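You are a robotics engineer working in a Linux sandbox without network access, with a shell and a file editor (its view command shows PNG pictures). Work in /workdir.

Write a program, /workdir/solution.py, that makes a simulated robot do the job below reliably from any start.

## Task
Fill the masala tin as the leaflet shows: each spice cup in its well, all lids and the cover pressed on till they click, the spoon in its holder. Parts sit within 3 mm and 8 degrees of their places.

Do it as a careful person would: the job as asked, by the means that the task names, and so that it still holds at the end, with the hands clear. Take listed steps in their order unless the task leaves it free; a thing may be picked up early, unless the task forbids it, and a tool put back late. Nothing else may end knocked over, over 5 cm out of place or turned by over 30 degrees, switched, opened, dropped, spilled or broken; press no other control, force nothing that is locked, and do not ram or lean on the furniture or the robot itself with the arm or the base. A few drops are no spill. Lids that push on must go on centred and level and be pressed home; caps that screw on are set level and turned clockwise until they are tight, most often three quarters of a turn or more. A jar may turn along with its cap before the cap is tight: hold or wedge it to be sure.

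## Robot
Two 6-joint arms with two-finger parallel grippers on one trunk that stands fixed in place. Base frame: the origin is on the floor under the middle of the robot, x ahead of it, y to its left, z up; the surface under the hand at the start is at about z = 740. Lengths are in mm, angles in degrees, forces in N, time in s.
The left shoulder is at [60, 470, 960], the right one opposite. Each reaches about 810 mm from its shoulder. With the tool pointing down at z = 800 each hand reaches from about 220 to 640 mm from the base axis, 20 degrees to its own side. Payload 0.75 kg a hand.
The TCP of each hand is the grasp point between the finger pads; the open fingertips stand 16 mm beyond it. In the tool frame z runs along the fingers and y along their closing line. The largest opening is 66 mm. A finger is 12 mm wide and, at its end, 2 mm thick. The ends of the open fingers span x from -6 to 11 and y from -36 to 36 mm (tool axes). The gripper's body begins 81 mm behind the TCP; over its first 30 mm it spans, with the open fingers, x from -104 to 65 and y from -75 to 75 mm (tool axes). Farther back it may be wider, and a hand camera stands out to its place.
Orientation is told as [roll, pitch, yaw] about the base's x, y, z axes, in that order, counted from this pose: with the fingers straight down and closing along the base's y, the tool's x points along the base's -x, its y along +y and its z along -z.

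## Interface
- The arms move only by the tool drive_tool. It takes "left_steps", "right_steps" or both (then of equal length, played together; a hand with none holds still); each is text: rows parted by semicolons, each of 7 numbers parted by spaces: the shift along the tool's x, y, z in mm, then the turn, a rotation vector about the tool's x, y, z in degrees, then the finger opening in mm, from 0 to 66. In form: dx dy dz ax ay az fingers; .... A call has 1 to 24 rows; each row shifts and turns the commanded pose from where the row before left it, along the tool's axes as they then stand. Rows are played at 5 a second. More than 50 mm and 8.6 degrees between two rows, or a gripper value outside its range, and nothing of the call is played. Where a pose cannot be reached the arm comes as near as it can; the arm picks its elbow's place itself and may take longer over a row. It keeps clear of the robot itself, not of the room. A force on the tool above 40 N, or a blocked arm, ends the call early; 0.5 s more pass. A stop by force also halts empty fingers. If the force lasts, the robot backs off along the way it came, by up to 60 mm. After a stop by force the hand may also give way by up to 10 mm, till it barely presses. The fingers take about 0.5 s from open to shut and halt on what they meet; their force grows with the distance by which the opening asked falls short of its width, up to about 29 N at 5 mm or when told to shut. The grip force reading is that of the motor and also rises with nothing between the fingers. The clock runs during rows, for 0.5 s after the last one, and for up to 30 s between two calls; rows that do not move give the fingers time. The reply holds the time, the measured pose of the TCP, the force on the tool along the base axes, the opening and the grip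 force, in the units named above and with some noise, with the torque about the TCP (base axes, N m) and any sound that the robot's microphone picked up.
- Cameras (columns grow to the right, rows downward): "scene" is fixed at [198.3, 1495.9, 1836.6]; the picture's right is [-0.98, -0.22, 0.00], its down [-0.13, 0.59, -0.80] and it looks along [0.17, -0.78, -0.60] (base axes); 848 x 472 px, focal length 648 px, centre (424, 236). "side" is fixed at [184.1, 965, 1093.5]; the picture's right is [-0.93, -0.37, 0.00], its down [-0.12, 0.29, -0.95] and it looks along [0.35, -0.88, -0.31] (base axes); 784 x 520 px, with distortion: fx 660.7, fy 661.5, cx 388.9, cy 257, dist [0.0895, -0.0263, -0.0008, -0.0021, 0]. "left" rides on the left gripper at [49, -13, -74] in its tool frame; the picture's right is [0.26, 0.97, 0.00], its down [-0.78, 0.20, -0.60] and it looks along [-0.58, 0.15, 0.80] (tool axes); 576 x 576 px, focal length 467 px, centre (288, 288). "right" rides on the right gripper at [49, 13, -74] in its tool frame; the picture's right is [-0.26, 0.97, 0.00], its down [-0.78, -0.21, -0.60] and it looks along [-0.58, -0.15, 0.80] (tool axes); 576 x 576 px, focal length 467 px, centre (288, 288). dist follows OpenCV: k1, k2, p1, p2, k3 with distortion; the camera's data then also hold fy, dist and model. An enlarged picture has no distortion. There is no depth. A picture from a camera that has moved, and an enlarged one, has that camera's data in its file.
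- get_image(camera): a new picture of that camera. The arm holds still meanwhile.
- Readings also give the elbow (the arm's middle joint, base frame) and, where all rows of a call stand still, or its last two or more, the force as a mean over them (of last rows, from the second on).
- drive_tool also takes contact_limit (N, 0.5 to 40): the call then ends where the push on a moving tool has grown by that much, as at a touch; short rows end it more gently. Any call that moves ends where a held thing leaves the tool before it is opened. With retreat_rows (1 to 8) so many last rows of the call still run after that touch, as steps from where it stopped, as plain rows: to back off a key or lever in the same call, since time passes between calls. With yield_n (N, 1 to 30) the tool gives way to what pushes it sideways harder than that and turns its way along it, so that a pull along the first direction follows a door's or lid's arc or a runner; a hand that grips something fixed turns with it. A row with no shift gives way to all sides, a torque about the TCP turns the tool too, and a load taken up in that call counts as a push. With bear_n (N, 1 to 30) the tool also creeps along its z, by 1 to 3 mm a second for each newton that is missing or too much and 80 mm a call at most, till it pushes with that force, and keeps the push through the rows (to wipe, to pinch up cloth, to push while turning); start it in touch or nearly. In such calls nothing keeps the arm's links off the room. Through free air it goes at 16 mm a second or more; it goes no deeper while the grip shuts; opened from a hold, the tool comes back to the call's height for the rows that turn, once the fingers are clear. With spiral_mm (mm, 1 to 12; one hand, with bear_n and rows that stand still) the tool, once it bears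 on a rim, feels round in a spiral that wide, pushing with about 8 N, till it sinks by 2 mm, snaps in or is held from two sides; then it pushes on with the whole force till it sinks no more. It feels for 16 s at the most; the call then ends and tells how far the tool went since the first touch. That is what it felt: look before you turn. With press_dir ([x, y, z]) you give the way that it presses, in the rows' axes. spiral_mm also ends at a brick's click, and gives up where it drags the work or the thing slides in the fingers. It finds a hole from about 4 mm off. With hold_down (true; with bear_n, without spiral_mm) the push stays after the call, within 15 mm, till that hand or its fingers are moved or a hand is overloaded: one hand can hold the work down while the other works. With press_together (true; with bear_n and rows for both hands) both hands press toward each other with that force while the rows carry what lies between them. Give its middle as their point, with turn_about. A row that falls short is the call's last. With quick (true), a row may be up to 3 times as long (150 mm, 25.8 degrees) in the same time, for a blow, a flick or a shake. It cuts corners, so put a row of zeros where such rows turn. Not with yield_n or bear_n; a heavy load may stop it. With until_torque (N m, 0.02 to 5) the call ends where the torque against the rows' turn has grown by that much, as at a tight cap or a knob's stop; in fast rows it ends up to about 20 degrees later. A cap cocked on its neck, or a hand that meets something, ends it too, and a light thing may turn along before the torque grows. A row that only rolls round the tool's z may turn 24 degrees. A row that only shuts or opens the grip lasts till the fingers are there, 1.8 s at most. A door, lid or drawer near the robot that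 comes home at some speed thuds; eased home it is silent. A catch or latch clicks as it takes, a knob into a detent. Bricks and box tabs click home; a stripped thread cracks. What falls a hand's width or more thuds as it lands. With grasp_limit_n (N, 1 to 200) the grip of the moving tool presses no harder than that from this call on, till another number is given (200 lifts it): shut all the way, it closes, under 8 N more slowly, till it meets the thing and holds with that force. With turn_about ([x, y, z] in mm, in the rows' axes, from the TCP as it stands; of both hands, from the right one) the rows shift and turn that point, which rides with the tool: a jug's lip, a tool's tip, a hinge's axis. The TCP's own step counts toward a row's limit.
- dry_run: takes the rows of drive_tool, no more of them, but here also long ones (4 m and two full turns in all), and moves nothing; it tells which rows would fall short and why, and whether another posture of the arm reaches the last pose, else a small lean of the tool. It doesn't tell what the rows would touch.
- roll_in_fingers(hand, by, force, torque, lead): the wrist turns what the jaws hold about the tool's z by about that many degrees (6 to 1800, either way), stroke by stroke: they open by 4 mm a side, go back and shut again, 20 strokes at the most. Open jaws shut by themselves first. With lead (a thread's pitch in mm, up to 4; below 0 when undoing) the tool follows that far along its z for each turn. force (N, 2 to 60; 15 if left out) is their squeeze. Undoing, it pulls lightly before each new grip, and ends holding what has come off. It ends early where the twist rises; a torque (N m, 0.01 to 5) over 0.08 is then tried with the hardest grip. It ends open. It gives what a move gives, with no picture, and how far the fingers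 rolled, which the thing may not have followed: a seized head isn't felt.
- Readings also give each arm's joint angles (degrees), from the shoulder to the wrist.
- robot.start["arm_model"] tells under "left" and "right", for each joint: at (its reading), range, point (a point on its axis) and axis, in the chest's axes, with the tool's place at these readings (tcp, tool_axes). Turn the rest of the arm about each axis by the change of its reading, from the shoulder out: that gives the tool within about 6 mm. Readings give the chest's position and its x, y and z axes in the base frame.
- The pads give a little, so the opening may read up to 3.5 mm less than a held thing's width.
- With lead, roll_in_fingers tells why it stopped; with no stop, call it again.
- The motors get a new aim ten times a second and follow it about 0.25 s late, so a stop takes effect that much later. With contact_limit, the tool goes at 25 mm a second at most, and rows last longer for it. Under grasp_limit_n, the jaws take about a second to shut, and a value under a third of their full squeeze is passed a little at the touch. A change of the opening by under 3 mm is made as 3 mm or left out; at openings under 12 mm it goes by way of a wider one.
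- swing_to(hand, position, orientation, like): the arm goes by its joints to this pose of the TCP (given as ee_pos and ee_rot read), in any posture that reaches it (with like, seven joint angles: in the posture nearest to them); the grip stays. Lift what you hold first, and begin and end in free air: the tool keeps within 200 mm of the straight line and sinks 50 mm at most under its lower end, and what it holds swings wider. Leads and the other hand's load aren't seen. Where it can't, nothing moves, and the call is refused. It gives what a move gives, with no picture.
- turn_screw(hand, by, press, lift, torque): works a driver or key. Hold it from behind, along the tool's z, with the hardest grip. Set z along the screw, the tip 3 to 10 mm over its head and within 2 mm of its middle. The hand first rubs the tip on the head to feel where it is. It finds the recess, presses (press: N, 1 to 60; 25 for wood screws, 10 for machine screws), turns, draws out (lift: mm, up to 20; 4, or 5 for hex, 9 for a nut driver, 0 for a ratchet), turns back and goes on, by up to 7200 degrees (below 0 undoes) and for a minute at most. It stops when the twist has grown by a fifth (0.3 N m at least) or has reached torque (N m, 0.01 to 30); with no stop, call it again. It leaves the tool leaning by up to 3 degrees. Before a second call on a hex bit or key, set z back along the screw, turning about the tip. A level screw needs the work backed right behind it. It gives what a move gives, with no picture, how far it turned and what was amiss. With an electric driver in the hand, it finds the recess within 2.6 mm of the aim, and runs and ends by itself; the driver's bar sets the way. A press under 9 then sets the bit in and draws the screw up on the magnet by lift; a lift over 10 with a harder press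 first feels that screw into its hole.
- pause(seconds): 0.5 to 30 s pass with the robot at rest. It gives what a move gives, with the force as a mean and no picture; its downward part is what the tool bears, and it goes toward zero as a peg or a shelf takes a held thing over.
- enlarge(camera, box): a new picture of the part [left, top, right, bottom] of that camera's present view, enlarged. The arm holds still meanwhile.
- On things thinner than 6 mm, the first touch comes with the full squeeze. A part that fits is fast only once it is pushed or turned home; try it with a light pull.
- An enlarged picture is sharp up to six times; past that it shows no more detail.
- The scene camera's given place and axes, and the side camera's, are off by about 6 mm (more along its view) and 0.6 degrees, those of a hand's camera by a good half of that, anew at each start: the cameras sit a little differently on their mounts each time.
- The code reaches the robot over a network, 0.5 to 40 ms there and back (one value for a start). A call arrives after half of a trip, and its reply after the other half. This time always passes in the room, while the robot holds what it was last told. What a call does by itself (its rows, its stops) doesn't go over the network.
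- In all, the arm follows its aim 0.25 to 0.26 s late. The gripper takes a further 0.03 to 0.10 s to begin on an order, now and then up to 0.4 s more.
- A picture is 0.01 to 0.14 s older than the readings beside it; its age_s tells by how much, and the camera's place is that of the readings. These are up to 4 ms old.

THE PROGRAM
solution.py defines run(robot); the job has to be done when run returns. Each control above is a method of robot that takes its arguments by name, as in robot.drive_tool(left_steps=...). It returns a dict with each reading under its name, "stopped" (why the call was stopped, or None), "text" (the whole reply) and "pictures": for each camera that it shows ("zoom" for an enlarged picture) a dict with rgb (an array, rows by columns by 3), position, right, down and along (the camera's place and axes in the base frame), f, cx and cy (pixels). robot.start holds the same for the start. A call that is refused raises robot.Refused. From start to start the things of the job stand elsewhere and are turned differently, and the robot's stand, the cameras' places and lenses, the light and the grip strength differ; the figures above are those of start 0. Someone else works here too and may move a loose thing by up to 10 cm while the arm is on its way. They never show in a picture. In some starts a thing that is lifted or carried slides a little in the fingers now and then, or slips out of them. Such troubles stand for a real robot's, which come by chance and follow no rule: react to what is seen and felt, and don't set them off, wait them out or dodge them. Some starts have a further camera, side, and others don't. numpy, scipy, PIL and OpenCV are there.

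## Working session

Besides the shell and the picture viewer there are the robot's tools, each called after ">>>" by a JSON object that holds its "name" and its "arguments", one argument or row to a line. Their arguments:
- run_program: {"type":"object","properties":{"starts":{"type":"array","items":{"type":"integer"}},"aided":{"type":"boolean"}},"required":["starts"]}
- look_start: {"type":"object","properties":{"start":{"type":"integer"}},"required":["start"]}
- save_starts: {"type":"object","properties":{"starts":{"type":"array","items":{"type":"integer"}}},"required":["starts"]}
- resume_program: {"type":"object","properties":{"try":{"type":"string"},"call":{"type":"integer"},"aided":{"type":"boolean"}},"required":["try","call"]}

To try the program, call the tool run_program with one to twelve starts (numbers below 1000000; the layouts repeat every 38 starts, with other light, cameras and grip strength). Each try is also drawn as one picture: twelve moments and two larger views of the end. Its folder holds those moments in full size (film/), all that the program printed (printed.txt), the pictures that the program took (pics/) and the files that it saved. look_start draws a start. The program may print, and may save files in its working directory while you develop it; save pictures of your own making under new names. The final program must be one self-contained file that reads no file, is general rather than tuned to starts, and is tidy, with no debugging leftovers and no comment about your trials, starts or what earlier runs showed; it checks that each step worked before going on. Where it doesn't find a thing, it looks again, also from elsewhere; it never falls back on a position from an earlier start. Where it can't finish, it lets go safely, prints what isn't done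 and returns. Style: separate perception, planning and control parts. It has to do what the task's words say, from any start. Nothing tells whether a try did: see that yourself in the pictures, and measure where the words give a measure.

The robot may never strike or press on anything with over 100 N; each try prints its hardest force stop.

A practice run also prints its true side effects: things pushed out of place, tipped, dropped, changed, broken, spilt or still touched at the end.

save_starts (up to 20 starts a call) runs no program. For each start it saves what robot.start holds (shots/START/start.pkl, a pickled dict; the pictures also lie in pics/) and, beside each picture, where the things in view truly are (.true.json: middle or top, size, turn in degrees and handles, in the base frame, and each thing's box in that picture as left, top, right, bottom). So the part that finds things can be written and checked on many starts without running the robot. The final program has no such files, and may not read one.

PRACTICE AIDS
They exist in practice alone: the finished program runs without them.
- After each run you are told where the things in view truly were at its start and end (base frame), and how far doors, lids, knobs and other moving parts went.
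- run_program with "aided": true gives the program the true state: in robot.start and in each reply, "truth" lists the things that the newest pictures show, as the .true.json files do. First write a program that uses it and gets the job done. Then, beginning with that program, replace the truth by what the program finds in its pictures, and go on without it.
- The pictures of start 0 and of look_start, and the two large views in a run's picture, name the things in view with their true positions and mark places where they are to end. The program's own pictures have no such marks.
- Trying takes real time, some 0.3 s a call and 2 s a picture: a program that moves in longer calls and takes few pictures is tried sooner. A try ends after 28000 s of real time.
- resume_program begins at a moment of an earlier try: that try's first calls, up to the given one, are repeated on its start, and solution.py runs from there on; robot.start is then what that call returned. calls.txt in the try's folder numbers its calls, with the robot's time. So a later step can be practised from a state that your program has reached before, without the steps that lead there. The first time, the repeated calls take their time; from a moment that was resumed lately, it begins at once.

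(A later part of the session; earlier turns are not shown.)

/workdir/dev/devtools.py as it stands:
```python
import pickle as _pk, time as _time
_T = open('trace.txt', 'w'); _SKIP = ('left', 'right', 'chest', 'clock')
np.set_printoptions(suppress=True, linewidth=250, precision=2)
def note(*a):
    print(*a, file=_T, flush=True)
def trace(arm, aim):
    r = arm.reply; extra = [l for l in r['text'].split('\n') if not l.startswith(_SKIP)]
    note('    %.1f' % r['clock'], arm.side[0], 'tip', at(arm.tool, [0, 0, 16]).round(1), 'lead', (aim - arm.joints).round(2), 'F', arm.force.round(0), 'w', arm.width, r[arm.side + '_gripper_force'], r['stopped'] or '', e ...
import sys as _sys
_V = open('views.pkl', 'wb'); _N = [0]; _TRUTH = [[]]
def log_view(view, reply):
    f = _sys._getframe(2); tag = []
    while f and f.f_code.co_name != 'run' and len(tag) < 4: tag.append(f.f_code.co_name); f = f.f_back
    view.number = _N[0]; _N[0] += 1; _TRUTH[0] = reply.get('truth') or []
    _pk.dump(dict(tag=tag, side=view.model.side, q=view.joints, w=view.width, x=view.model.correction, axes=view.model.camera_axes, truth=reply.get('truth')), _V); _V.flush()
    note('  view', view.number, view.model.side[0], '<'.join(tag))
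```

```bash
cd /workdir && cat build.sh && wc -l src/* && cat src/00* src/10_geometry.py src/20_perception.py 2>/dev/null
```

```text
#!/bin/sh
cd /workdir
if [ "$1" = final ]; then cat src/*.py | grep -v '# DEV$' > solution.py; else cat src/*.py dev/devtools.py $1 > solution.py; fi
python -m py_compile solution.py && wc -l solution.py
  189 src/10_geometry.py
  250 src/20_perception.py
  200 src/22_shapes.py
   54 src/24_calibration.py
  132 src/26_scene.py
  218 src/30_planning.py
  160 src/40_control.py
  403 src/50_job.py
 1606 total
"""Fills the masala tin: spice cups, their lids, the cover and the spoon.

Parts: geometry, perception, planning, control and the job itself.
Lengths are in mm, angles in degrees; poses are 4 x 4 matrices in the base frame.
"""
import copy
import functools
import itertools
import re
from typing import NamedTuple

import cv2
import numpy as np
from scipy.optimize import least_squares, linear_sum_assignment
from scipy.spatial.transform import Rotation

# The leaflet's order. Well 0 is the middle one; 1 to 6 follow anticlockwise from the spoon holder.
LEAFLET = [('cardamom', 0), ('rock salt', 3), ('chilli', 2), ('turmeric', 1),
           ('cumin', 6), ('rose petal', 5), ('mustard', 4)]

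# =============================================================================
# Geometry
# =============================================================================

TABLE = 740.0
UP = np.array([0.0, 0.0, 1.0])
FINGERS_DOWN = np.diag([-1.0, 1.0, -1.0])
norm = np.linalg.norm


def unit(v):
    return v / np.maximum(norm(v, axis=-1, keepdims=True), 1e-9)


def wrap(angle, period=360.0):
    return (angle + period / 2) % period - period / 2


def turn(vector):
    """Rotation matrix of a rotation vector."""
    return cv2.Rodrigues(np.radians(np.asarray(vector, float)))[0]


def turn_vector(matrix):
    return Rotation.from_matrix(matrix).as_rotvec(degrees=True)


def about_y(angle):
    return turn([0, angle, 0])


def about_z(angle):
    return turn([0, 0, angle])


def heading(v):
    return np.degrees(np.arctan2(v[1], v[0]))


def towards(angle):
    a = np.radians(angle)
    return np.stack([np.cos(a), np.sin(a), np.zeros_like(a)], -1)


def angle_between(a, b):
    return np.degrees(np.arccos(np.clip(unit(a) @ unit(b), -1, 1)))


def swing(a, b):
    """The shortest rotation that takes direction a to direction b."""
    return turn(unit(np.cross(a, b)) * angle_between(a, b))


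def frame(position=(0, 0, 0), axes=None):
    pose = np.eye(4)
    pose[:3, 3] = position
    if axes is not None:
        pose[:3, :3] = axes
    return pose


def inverse(pose):
    return frame(-pose[:3, :3].T @ pose[:3, 3], pose[:3, :3].T)


def at(pose, points=(0, 0, 0)):
    """Points given in a pose's own axes, told in the axes that the pose is given in."""
    return np.asarray(points, float) @ pose[:3, :3].T + pose[:3, 3]


def shifted(pose, shift):
    return frame(shift) @ pose


def nudged(pose, step):
    """The pose after a shift and a turn, both in its own axes."""
    return pose @ frame(step[:3], turn(step[3:]))


def blend(a, b, t):
    return frame(at(a) + t * (at(b) - at(a)), a[:3, :3] @ turn(t * turn_vector(a[:3, :3].T @ b[:3, :3])))


def gap(a, b):
    """Distance and angle between two poses."""
    cosine = (np.sum(a[:3, :3] * b[:3, :3]) - 1) / 2
    return norm(at(a) - at(b)), np.degrees(np.arccos(np.clip(cosine, -1, 1)))


def apart(a, b):
    """Level distance between two poses."""
    return norm(a[:2, 3] - b[:2, 3])


def tilt(pose):
    return angle_between(pose[:3, 2], UP)


def level(pose):
    """The pose set flat on the table."""
    return frame([*pose[:2, 3], TABLE], about_z(heading(pose[:3, 0])))


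def spun(angles):
    """Poses that are only turned about z."""
    return np.array([frame(axes=about_z(angle)) for angle in angles])


class ArmModel:
    """Kinematics of one arm, with a correction from the motors' readings to the true pose.

    The correction holds a shift and a turn of the shoulder, an offset for each
    joint, and a shift and a turn of the camera on its mount.
    """

    ELBOW = np.array([59.55, 0.0, 300.0])
    FOREARM = 300.0
    HAND = 199.8
    LOWEST = np.array([-175.0, -104.0, 2.0, -175.0, -105.0, -175.0])
    HIGHEST = np.array([175.0, 70.0, 178.0, 175.0, 126.0, 175.0])

    def __init__(self, side, camera_axes=None, correction=None):
        self.side = side
        self.sign = -1 if side == 'left' else 1
        self.camera_axes = camera_axes
        self.correct(np.zeros(18) if correction is None else correction)

    def correct(self, correction):
        self.correction = correction
        self.shoulder = nudged(frame([60.0, -470.0 * self.sign, 960.0]), correction[:6])
        self.offsets = correction[6:12]
        lens = np.array([48.6, 12.9 * self.sign, -74.1]) + correction[12:15]
        self.mount = frame(lens, self.camera_axes) @ frame(axes=turn(correction[15:]))

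    def tool(self, joints):
        q = joints + self.offsets
        upper = about_z(self.sign * q[0]) @ about_y(q[1])
        fore = upper @ about_y(q[2])
        hand = fore @ about_z(self.sign * q[3]) @ about_y(q[4]) @ about_z(self.sign * q[5])
        return self.shoulder @ frame(upper @ self.ELBOW + fore[:, 2] * self.FOREARM + hand[:, 2] * self.HAND, hand)

    def joints(self, tool):
        """Joint readings, elbow up, for one tool pose or a stack of them; NaN beyond reach."""
        local = inverse(self.shoulder) @ tool
        x, y, z = np.moveaxis(local[..., :3, 3] - self.HAND * local[..., :3, 2], -1, 0)
        out, a, b = np.hypot(x, y), norm(self.ELBOW), self.FOREARM
        span, crank = np.hypot(out, z), np.arctan2(self.ELBOW[0], self.ELBOW[2])
        waist = np.arctan2(y, x)
        with np.errstate(invalid='ignore'):
            upper = np.arctan2(out, z) - np.arccos((a * a + span ** 2 - b * b) / (2 * a * span)) - crank
            elbow = np.arccos((span ** 2 - a * a - b * b) / (2 * a * b)) + crank
        rows = np.moveaxis(local[..., :3, :3], (-2, -1), (0, 1))
        ahead = np.cos(waist) * rows[0] + np.sin(waist) * rows[1]
        across = np.cos(waist) * rows[1] - np.sin(waist) * rows[0]
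        under = np.cos(upper + elbow) * ahead - np.sin(upper + elbow) * rows[2]
        along = np.sin(upper + elbow) * ahead + np.cos(upper + elbow) * rows[2]
        angles = [self.sign * waist, upper, elbow, self.sign * np.arctan2(across[2], under[2]),
                  np.arccos(np.clip(along[2], -1, 1)), self.sign * np.arctan2(along[1], -along[0])]
        return np.degrees(np.stack(angles, -1)) - self.offsets

    def jacobian(self, joints, point):
        """Shift of a point of the tool and turn of the tool, for a degree of each joint."""
        tool, moved = self.tool(joints), np.array([self.tool(joints + step) for step in np.eye(6) / 10])
        return 10 * np.c_[(moved - tool)[:, :3] @ [*point, 1], turn_vector(moved[:, :3, :3] @ tool[:3, :3].T)].T

    def distance(self, point):
        return norm((point - at(self.shoulder))[..., :2], axis=-1)


# =============================================================================
# Perception
# =============================================================================

ANY, DARK, GREY, BRASS, STEEL = range(5)  # how the inside of an outline differs from its outside

# What a shut finger and its carriage hide from the hand's camera (tool axes).
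FINGER_PARTS = [np.array([[7.7, 0, 17], [7.7, 2, 17], [-2.5, 0, 17], [-28, 7, -55], [19.5, 31, -45], [25, 6, -45]]),
                np.array([[x, y, z] for y in (7, 40) for x, z in ((17, -36), (26, -44), (27, -70), (-20, -70))])]

CELL = 2.0
GRID = np.stack(np.meshgrid(np.arange(150, 950, CELL), np.arange(-800, 800, CELL), [0], indexing='ij'), -1)[:, :, 0]


class View:
    """A picture from a hand camera, with the joint readings that it was taken at."""

    def __init__(self, picture, joints, width, model):
        self.rgb, self.focal = picture['rgb'], picture['f']
        self.centre = np.array([picture['cx'], picture['cy']]) - 0.5
        self.joints, self.width, self.model = joints, width, model
        self.place()

    def place(self):
        """Sets the camera's pose, and what the fingers hide, from the arm's present model."""
        self.tool = self.model.tool(self.joints)
        self.pose = self.tool @ self.model.mount
        self.open = np.pad(np.ones(np.subtract(self.rgb.shape[:2], 6), np.uint8), 3)
        for side, part in itertools.product((-1, 1), FINGER_PARTS):
            self.hide(at(self.tool, (part + [0, self.width / 2, 0]) * [1, side, 1]))

    def hide(self, points):
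        hull = cv2.convexHull(self.project(points).clip(-3e4, 3e4).astype(np.int32))
        self.open = cv2.polylines(cv2.fillConvexPoly(self.open.copy(), hull, 0), [hull], True, 0, 6)

    def from_tool(self):
        """The same view with the tool's axes in the place of the base frame."""
        view = copy.copy(self)
        view.tool, view.pose = np.eye(4), self.model.mount
        return view

    def project(self, points):
        local = at(inverse(self.pose), points)
        return self.centre + self.focal * local[..., :2] / np.maximum(local[..., 2:], 1.0)

    def on_plane(self, pixels, height):
        rays = np.c_[(pixels - self.centre) / self.focal, np.ones(len(pixels))] @ self.pose[:3, :3].T
        return at(self.pose) + rays * (height - self.pose[2, 3]) / np.minimum(rays[:, 2:], -1e-3)

    def shows(self, pixels):
        column, row = np.moveaxis(np.clip(np.rint(pixels), 0, len(self.open) - 1).astype(int), -1, 0)
        return self.open[row, column] > 0

    @functools.lru_cache(maxsize=6)
    def smooth(self, sigma):
        return cv2.GaussianBlur(self.rgb.astype(np.float32), (0, 0), sigma)

    def colours(self, pixels):
        return cv2.remap(self.smooth(0.8), pixels.astype(np.float32), None, cv2.INTER_LINEAR,
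                         borderMode=cv2.BORDER_REPLICATE)

    def from_above(self, height):
        """The picture laid on the grid at a height, and the cells that it shows."""
        pixels = self.project(GRID + UP * height)
        steep = norm(GRID[..., :2] - self.pose[:2, 3], axis=-1) < 1.4 * (self.pose[2, 3] - height)
        return self.colours(pixels), self.shows(pixels) & steep


def camera_pose(picture):
    u, _, v = np.linalg.svd(np.stack([picture['right'], picture['down'], picture['along']], 1))
    return frame(picture['position'], u @ v)


# ---- Outlines: rows of a point, a tangent (anticlockwise as seen) and a kind of edge.

def ring(radius, height, count=32, centre=(0, 0, 0)):
    return towards(np.arange(count) * 360 / count) * radius + UP * height + centre


def circle(radius, height, count, kind=ANY, centre=(0, 0, 0)):
    return np.c_[ring(radius, height, count, centre), np.cross(UP, ring(1, 0, count)), np.full(count, kind)]


def hole(radius, height, count, kind=ANY, centre=(0, 0, 0)):
    return circle(radius, height, count, kind, centre) * [1, 1, 1, -1, -1, -1, 1]


def lathe(*profile):
    return np.vstack([ring(radius, height) for radius, height in profile])


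def silhouette(body, eye, count, kind):
    """The outline of a convex body."""
    local = (body - eye) @ swing(-UP, body.mean(0) - eye)
    corners = body[cv2.convexHull((-local[:, :2] / local[:, 2:]).astype(np.float32), returnPoints=False)[:, 0]]
    sides = np.roll(corners, -1, 0) - corners
    lengths = np.maximum(norm(np.cross(sides, unit(corners - eye)), axis=1), 1e-6)
    ends = np.cumsum(lengths)
    marks = (np.arange(count) + 0.5) / count * ends[-1]
    i = np.searchsorted(ends, marks)
    points = corners[i] + sides[i] * (1 - (ends[i] - marks) / lengths[i])[:, None]
    return np.c_[points, unit(sides[i]), np.full(count, kind)]


def clear_of(outline, eye, body):
    """What a convex body in front of an outline leaves to be seen of it."""
    edge = silhouette(body, eye, 24, ANY)
    return outline[np.any((outline[:, :3] - eye) @ np.cross(edge[:, :3] - eye, edge[:, 3:6]).T > 0, 1)]


def sight_at(outline, eye, height):
    """Where the lines of sight to an outline cross a height."""
    points = outline[:, :3]
    part = np.clip((height - points[:, 2:]) / np.maximum(eye[2] - points[:, 2:], 1.0), 0, 1)
    return (points + (eye - points) * part)[:, :2]


def not_behind(outline, eye, centre, radius, height):
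    """What an upright cylinder leaves to be seen of an outline."""
    start = outline[:, :2] - centre[:2]
    way = sight_at(outline, eye, height) - outline[:, :2]
    part = np.clip(-np.sum(start * way, 1) / np.maximum(np.sum(way * way, 1), 1e-9), 0, 1)
    return outline[(norm(start + way * part[:, None], axis=1) > radius) | (outline[:, 2] >= height)]


# ---- Fitting outlines to pictures

class Sighting:
    """A fitted pose. Support is the share of the outline in view that lies on edges."""

    def __init__(self, pose, support=0.0, share=0.0, information=None):
        self.pose, self.support, self.share, self.information = pose, support, share, information
        self.score = support * min(share / 0.5, 1.0)

    def good(self, support, share=0.3):
        return self.support >= support and self.share >= share


def edges_across(view, pixels, normals, kinds, reach):
    """For each place on lines across an outline: the nearest edge's offset and its strength."""
    offsets = np.arange(-reach - 2, reach + 3)
    lines = pixels[:, None] + offsets[:, None] * normals[:, None]
    along = normals[:, None, ::-1] * [1.3, -1.3]
    colours = view.colours(np.vstack([lines - along, lines, lines + along])).reshape(3, *lines.shape[:2], 3).mean(0)
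    red, green, blue = np.moveaxis(colours, -1, 0)
    level = colours.mean(-1)
    cues = np.stack([level, colours.max(-1), 200 * colours.std(-1) / (level + 20), 120 * blue / (green + red + 20),
                     -colours.min(-1)])
    cue = cues[kinds, np.arange(len(kinds))]
    slope = np.where(kinds[:, None] == ANY, norm(colours[:, 2:] - colours[:, :-2], axis=-1) / 1.7,
                     cue[:, 2:] - cue[:, :-2]) / 2
    before, here, after = slope[:, :-2], slope[:, 1:-1], slope[:, 2:]
    peaks = (here > before) & (here >= after) & (here > 0.9) & view.shows(lines[:, 2:-2])
    peaks &= here > 0.15 * cv2.dilate(np.ascontiguousarray(here), np.ones((1, 11), np.uint8))
    places = offsets[2:-2] + 0.5 * (after - before) / np.maximum(2 * here - before - after, 1e-6)
    strength = np.where(peaks, here / (np.abs(here) + np.array([2.0, 3.0, 0.8, 1.0, 3.0])[kinds, None]), 0)
    index = np.arange(2 * reach + 1)
    left = np.maximum.accumulate(np.where(peaks, index, -999), 1)
    right = np.minimum.accumulate(np.where(peaks, index, 999)[:, ::-1], 1)[:, ::-1]
    nearest = np.clip(np.where(index - left <= right - index, left, right), 0, 2 * reach)
    return np.take_along_axis(np.where(peaks, places, 0), nearest, 1), np.take_along_axis(strength, nearest, 1)


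def lay_over(shape, view, pose):
    """The outline in a picture: pixels, normals, kinds, their shifts with the pose, and the share in view."""
    outline = shape(at(inverse(pose) @ view.pose))
    pixels = view.project(at(pose, outline[:, :3]))
    shown = view.shows(pixels)
    outline, pixels = outline[shown], pixels[shown]
    points = outline[:, :3]
    ways = np.array([outline[:, 3:6], *(0 * points + axis for axis in np.eye(3)),
                     *(np.cross(np.radians(axis), points) for axis in np.eye(3))])
    flow = (view.project(at(pose, points + 0.01 * ways)) - pixels) * 100
    normals = unit(flow[0][:, ::-1] * [-1, 1])
    return pixels, normals, outline[:, 6].astype(int), np.sum(flow[1:] * normals, -1).T, shown.mean()


def fit(shape, views, guess, spread, starts=100):
    """The pose near a guess at which a shape's outline lies best on the edges in some views.

    The spread tells how far the guess may be off, in shifts and turns about its own axes.
    """
    spread = np.maximum(np.asarray(spread, float), 1e-3)
    random = np.random.default_rng(0)
    found = np.zeros(6)
    for scope, count in ((1.0, starts), (0.3, starts // 3), (0.0, 1)):
        pose = nudged(guess, found * spread)
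        laid = [(view, *lay_over(shape, view, pose)) for view in views]
        laid = [entry for entry in laid if len(entry[1]) > 8]
        if not laid:
            return Sighting(guess)
        slopes = np.vstack([entry[4] for entry in laid]) * spread
        width = scope * np.percentile(norm(slopes, axis=1), 75)
        reach = int(np.clip(3 * width, 6, 90))
        places, strength = map(np.vstack, zip(*(edges_across(*entry[:4], reach) for entry in laid)))
        products = (slopes[:, :, None] * slopes[:, None]).reshape(-1, 36)
        steps = scope * random.standard_normal((count, 6))
        steps[0] = 0
        rows = np.arange(len(slopes))
        for tolerance in np.r_[np.geomspace(max(width / 2, 1.5), 1.0, 8), 1.0]:
            moved = steps @ slopes.T
            columns = np.clip(np.rint(moved).astype(int) + reach, 0, 2 * reach)
            misses = places[rows, columns] - moved
            merit = strength[rows, columns] / (1 + (misses / (1.8 * tolerance)) ** 2) ** 2
            weights = merit / (2 * tolerance) ** 2
            information = (weights @ products).reshape(-1, 6, 6)
            pull = (weights * misses) @ slopes - (steps + found)
            steps = steps + np.linalg.solve(information + np.eye(6), pull[..., None])[..., 0]
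        best = np.argmax(merit.sum(1) - 0.5 * np.sum((steps + found) ** 2, 1))
        found = found + steps[best]
    return Sighting(nudged(guess, found * spread), merit[best].mean(), max(entry[5] for entry in laid),
                    information[best] / np.outer(spread, spread))


def best_fit(shape, view, guesses, spread, starts=24):
    best = max((fit(shape, [view], guess, spread, starts) for guess in guesses), key=lambda seen: seen.score)
    return fit(shape, [view], best.pose, np.multiply(spread, 0.6), starts)


def circles_in(view, radius, height, most):
    """Middles of level circles of a radius at a height, the plainest first."""
    smooth = view.smooth(1.0)
    dx, dy = cv2.Sobel(smooth, -1, 1, 0), cv2.Sobel(smooth, -1, 0, 1)
    edges = cv2.Canny(dx.astype(np.int16), dy.astype(np.int16), 16, 36, L2gradient=True)
    rows, columns = np.nonzero(edges * view.open)
    channel = np.argmax(np.hypot(dx[rows, columns], dy[rows, columns]), 1)
    pixels, along = np.c_[columns, rows], unit(np.c_[-dy[rows, columns, channel], dx[rows, columns, channel]])
    points = view.on_plane(pixels, height)
    ways = view.on_plane(pixels + along, height) - points
    across = np.cross(unit(ways), UP) * radius
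    cell, corner = np.sqrt(radius) / 2, at(view.pose)[:2] - 700
    lines = np.arange(0, 1400, cell)
    votes = sum(np.histogram2d(*(middles[:, :2] - corner).T, (lines, lines),
                               weights=np.minimum(norm(ways, axis=1), 1.5))[0]
                for middles in (points + across, points - across))
    votes = cv2.GaussianBlur(votes, (0, 0), 1.5) * 2.25 / radius
    peaks = np.argwhere((votes == cv2.dilate(votes, np.ones((11, 11)))) & (votes > 0.15))
    peaks = sorted(peaks, key=lambda peak: -votes[tuple(peak)])[:most]
    return [np.r_[corner + (peak + 0.5) * cell, height] for peak in peaks]


def dark_spots(view, height, most):
    """Middles of dark spots about as wide as a knob, the darkest first."""
    colours, shown = view.from_above(height)
    shade = cv2.morphologyEx(np.log(colours.max(-1) + 10), cv2.MORPH_BLACKHAT, np.ones((17, 17), np.uint8))
    shade = cv2.GaussianBlur(cv2.morphologyEx(shade, cv2.MORPH_OPEN, np.ones((4, 4), np.uint8)), (0, 0), 2.5)
    peaks = (shade == cv2.dilate(shade, np.ones((15, 15)))) & (shade > 0.2) & shown
    return list(GRID[peaks][np.argsort(-shade[peaks])[:most]] + UP * height)
```

```bash
cd /workdir && cat src/22_shapes.py src/24_calibration.py
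```

```text
# ---- The things of the job

WAITING, CARRIED, LOWERED, SEATED, FALLEN = range(5)


class Thing:
    """Stands upright along its own z, within a cylinder of a radius that reaches below and above its origin."""
    name, radius, below, above = '', 0.0, 0.0, 0.0
    attitudes = [np.eye(3)] + [turn(15 * towards(angle)) for angle in range(0, 360, 60)]
    spread = (4, 4, 4, 4, 4, 0)
    least_support = 0.5

    def __init__(self):
        self.pose, self.state = None, WAITING

    def outline(self, eye):
        raise NotImplementedError

    def sight(self, view, spot):
        """The thing as a view shows it near a spot; None if it isn't there."""
        seen = best_fit(self.outline, view, [frame(spot, axes) for axes in self.attitudes], self.spread)
        return seen if seen.good(self.least_support, 0.45) else None

    def unlikeness(self, view, pose):
        """Above 1 for another thing of the same shape."""
        return 0.0


class Cup(Thing):
    """Origin in the middle of the rim."""
    radius, below, above = 27.0, 36.0, 0.0
    tubes = [(0, 27, 0)]
    body = lathe((27, 0), (27, -36))
    opaque = [body]
    tints = {'cardamom': (110, 125, 67), 'rock salt': (172, 165, 158), 'chilli': (133, 48, 42),
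             'turmeric': (154, 114, 31), 'cumin': (91, 68, 49), 'rose petal': (153, 75, 98), 'mustard': (50, 44, 42)}

    def __init__(self, spice):
        super().__init__()
        self.spice, self.name = spice, spice + ' cup'

    def outline(self, eye):
        spice = circle(25.8, -13.5, 40)
        band = np.vstack([circle(27, -5.4, 40), circle(27, -14.1, 40)])
        facing = np.sum(unit(eye - band[:, :3])[:, :2] * band[:, :2], 1) > 8
        return np.vstack([circle(27, 0, 40, STEEL), hole(25.8, 0, 40, STEEL), band[facing],
                          spice[norm(sight_at(spice, eye, 0), axis=1) < 24]])

    def spots(self, view):
        return circles_in(view, 26.5, TABLE + 41, 10)

    def unlikeness(self, view, pose):
        spice = lathe((6, -13.5), (12, -13.5), (18, -13.5))
        pixels = view.project(at(pose, spice[norm(sight_at(spice, at(inverse(pose) @ view.pose), 0), axis=1) < 22]))
        pixels = pixels[view.shows(pixels)]
        if len(pixels) < 12:
            return np.inf
        colour = np.median(view.colours(pixels[None])[0], 0)
        ratios = np.log((colour + 3) / (np.array(list(self.tints.values())) + 3))
        distances = dict(zip(self.tints, norm(ratios @ [[3, 0, 0.5], [-3, -2, 0.5], [0, 2, 0.5]], axis=1)))
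        return distances[self.spice] if min(distances, key=distances.get) == self.spice else np.inf


class Lid(Thing):
    """Origin at the foot of the knob."""
    name, radius, below, above = 'lid', 28.0, 9.0, 13.0
    tubes = [(0, 28, 0), (0, 7.5, 13)]
    knob = lathe((6.5, 0), (7.5, 10.8), (6, 13))
    body = np.vstack([knob, lathe((28, -1), (24, -9))])
    opaque = [knob]

    def sight(self, view, spot):
        if self.state == SEATED:
            seen = best_fit(self.outline, view, [frame(spot)], (4, 4, 1, 2, 2, 0))
            return seen if seen.good(0.6) else None
        return super().sight(view, spot)

    def outline(self, eye):
        if self.state in (LOWERED, SEATED):  # over steel the clear disc hardly shows
            return silhouette(self.knob, eye, 48, DARK)
        disc = np.vstack([circle(28, -0.4, 56, GREY), circle(23.3, -3.2, 20)])
        return np.vstack([silhouette(self.knob, eye, 36, DARK), not_behind(disc, eye, np.zeros(3), 8, 13)])

    def spots(self, view):
        return [spot - UP * 6 for spot in dark_spots(view, TABLE + 21, 12)]


class Cover(Thing):
    """Origin in the middle of the steel ring's top."""
    name, radius, below, above = 'cover', 102.0, 14.0, 20.0
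    attitudes, spread = [np.eye(3)], (6, 6, 5, 2, 2, 0)
    tubes = [(0, 102, 0), (0, 12.5, 20.5)]
    knob = lathe((9.6, 0), (12.5, 16.2), (11.1, 20.5))
    body = np.vstack([knob, lathe((102, 0), (102, -14))])
    opaque = [knob] + [lathe((83, 0), (103, 0), (103, -14)).reshape(3, 32, 3)[:, [i - 1, i]].reshape(6, 3)
                       for i in range(32)]

    def outline(self, eye):
        steel = np.vstack([circle(102, 0, 70), circle(84.25, 0, 70)])
        return np.vstack([steel, silhouette(self.knob, eye, 40, BRASS), circle(11.1, 20.5, 16)])

    def spots(self, view):
        return circles_in(view, 84.25, TABLE + 21, 2) + circles_in(view, 102, TABLE + 21, 2)


class Spoon(Thing):
    """Origin in the middle of the bowl, which is wide along x and hollow towards -y."""
    name, radius, below, above = 'spoon', 11.0, 63.3, 14.0
    attitudes, spread = [about_z(angle) for angle in range(0, 360, 45)], (4, 4, 3, 1.5, 1.5, 14)
    least_support = 0.46
    tubes = [(0, 11, 14)]
    handle = lathe((3.4, -63.3), (3.5, -22.3), (2, -13.3))
    bowl = np.vstack([ring(size, depth)[:, [0, 2, 1]] * [10.3, 1, 14]
                      for size, depth in ((1, -1.2), (0.75, 1.4), (0.4, 3))])
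    stand = lathe((9, -63.3), (9, -45.3))
    body = np.vstack([handle, bowl])
    opaque = [handle, bowl]

    def outline(self, eye):
        handle, bowl = silhouette(self.handle, eye, 48, ANY), silhouette(self.bowl, eye, 40, ANY)
        handle = handle[handle[:, 2] < -17]
        if self.state in (WAITING, SEATED):
            lower = handle[handle[:, 2] > (-41 if self.state == WAITING else -33)]
            lower[::2, 6] = bowl[::2, 6] = BRASS
            if self.state == WAITING:
                lower = np.vstack([lower, clear_of(silhouette(self.stand, eye, 24, DARK), eye, self.handle)])
        else:
            end = circle(3.3, -self.below, 40)
            lower = np.vstack([handle, end[end[:, :2] @ unit(eye[:2]) > 1.5]])
        return np.vstack([clear_of(lower, eye, self.bowl), bowl])

    def spots(self, view):
        return [spot + UP * 53 for spot in dark_spots(view, TABLE + 18, 12)]


class Tin(Thing):
    """Origin in the middle of its underside; x points to the spoon holder."""
    name, radius, below, above = 'tin', 98.0, 0.0, 64.0
    spread = (6, 6, 8, 2, 2, 5)
    least_support = 0.47
    tubes = [(96.7, 98, 64)]
    wells = np.vstack([np.zeros(3), 61.5 * towards(np.arange(30, 360, 60))])
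    holder = np.array([116.0, 0.0, 36.0])
    seat_heights = {Cup: 40.0, Lid: 43.0, Cover: 66.5, Spoon: 71.8}

    def __init__(self):
        super().__init__()
        self.contents = {}  # things in their seats, with their poses in the tin's axes

    @property
    def attitudes(self):
        yaw = 0 if self.pose is None else heading(self.pose[:3, 0])
        return [about_z(yaw + angle) for angle in range(-20, 31, 10)]

    def move(self, pose):
        self.pose = pose
        for thing, inside in self.contents.items():
            thing.pose = pose @ inside

    def seat(self, thing, well=0):
        """Where a thing belongs, in the tin's axes. A lid goes where its cup has come to stand."""
        place = self.holder if isinstance(thing, Spoon) else self.wells[well]
        if isinstance(thing, Lid):
            place = min(self.rims(), key=lambda rim: norm(rim - place))
        return frame([*place[:2], self.seat_heights[type(thing)]])

    def rims(self):
        return [at(inside) for thing, inside in self.contents.items() if isinstance(thing, Cup)]

    def outline(self, eye):
        rims = self.rims()
        empty = [well for well in self.wells if all(norm((rim - well)[:2]) > 10 for rim in rims)]
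        inside = np.vstack([circle(*size, 20, ANY, well) for well in empty for size in ((28.4, 13.2), (28.8, 15.4))]
                           + [circle(radius, 0, 28, ANY, rim) for rim in rims for radius in (27, 25.8)])
        for rim in rims:
            inside = not_behind(inside, eye, rim, 27.5, 39)
        covered = any(isinstance(thing, Cover) for thing in self.contents)
        inner, outer, top = (84.25, 102, self.seat_heights[Cover]) if covered else (96.7, 98, 64)
        return np.vstack([circle(outer, top, 90), circle(inner, top, 90), self.holder_outline(eye),
                          inside[norm(sight_at(inside, eye, top), axis=1) < inner - 2]])

    def spots(self, view):
        return [middle - UP * self.above for middle in circles_in(view, self.radius, TABLE + self.above, 2)]

    def holder_outline(self, eye):
        rings = [circle(*size, self.holder) for size in ((8.2, -1, 24, BRASS), (6, 0.5, 20, ANY), (4.3, -2.9, 16, DARK))]
        return not_behind(np.vstack(rings), eye, UP, 102, 66)


def finger_outline(width):
    """The edges of both open fingers, in the tool's axes."""
    corners = np.array([[-22.5, 5.7, -40], [-2.2, 0, 17], [7.5, 0.1, 17], [7.7, 2, 17], [13.4, 16, -13]])
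    rows = []
    for a, b, count in ((1, 0, 16), (2, 1, 6), (3, 4, 12)):
        for t in np.linspace(0.12, 0.88, count):
            way = corners[b] - corners[a]
            rows.append(np.r_[corners[a] + t * way + [0, width / 2, 0], unit(way), DARK])
    return np.vstack([rows, np.array(rows) * [1, -1, 1, -1, 1, -1, 1]])


# ---- Calibration

class Calibration:
    """Learns the arms' corrections from how their cameras see their own fingers and the standing tin."""

    EXPECTED = np.array([6, 6, 5, 0.4, 0.4, 0.5, 0.7, 1.2, 1.2, 2.5, 2.5, 2.5, 4, 4, 4, 0.4, 0.4, 0.4])

    def __init__(self, models):
        self.models = models
        self.records = []

    def add(self, view, seen, stand):
        """Sightings with the same stand show the tin in one and the same place; None stands for the fingers."""
        relative = inverse(view.pose) @ seen.pose
        least = np.repeat([0.35 * max(1, norm(at(relative)) / 280) ** 3, 0.12], 3)
        doubt = np.linalg.inv(4 * seen.information + 1e-6 * np.eye(6)) + np.diag(least ** 2)
        self.records.append((self.models.index(view.model), view.joints, stand, relative,
                             np.linalg.cholesky(np.linalg.inv(doubt)).T))

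    def add_fingers(self, views):
        views = [view.from_tool() for view in views]
        for view in views:
            view.open = np.pad(np.ones_like(view.open)[2:-2, 2:-2], 2)
        seen = fit(lambda eye: finger_outline(views[0].width), views, np.eye(4), [3, 3, 4, 0.3, 0.3, 0.3], 200)
        note('fingers', views[0].model.side, round(seen.support, 2), at(seen.pose))  # DEV
        if seen.good(0.35):
            self.add(views[0], seen, None)

    def solve(self):
        stands = {stand: level(self.models[i].tool(joints) @ self.models[i].mount @ relative)
                  for i, joints, stand, relative, _ in self.records if stand is not None}
        size = 18 * len(self.models)

        def misses(x):
            corrections = x[:size].reshape(-1, 18)
            models = [ArmModel(model.side, model.camera_axes, c) for model, c in zip(self.models, corrections)]
            places = {stand: nudged(pose, [a, b, 0, 0, 0, c])
                      for (stand, pose), (a, b, c) in zip(stands.items(), x[size:].reshape(-1, 3))}
            errors = list(corrections / self.EXPECTED)
            for i, joints, stand, relative, weight in self.records:
                expected = np.eye(4) if stand is None else inverse(models[i].tool(joints)) @ places[stand]
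                step = inverse(models[i].mount @ relative) @ expected
                axes = step[:3, :3] @ about_z(-60 * round(heading(step[:3, 0]) / 60))
                error = weight @ np.r_[at(step), turn_vector(axes)]
                errors.append(error / (1 + error @ error / 25) ** 0.3)
            return np.concatenate(errors)

        start = np.concatenate([model.correction for model in self.models] + [np.zeros(3 * len(stands))])
        result = least_squares(misses, start, xtol=1e-3, max_nfev=15)
        for model, correction in zip(self.models, result.x[:size].reshape(-1, 18)):
            model.correct(correction)
        note('calibration', result.x[:size].round(1), norm(result.fun[size:].reshape(-1, 6), axis=1).round(1))  # DEV
```

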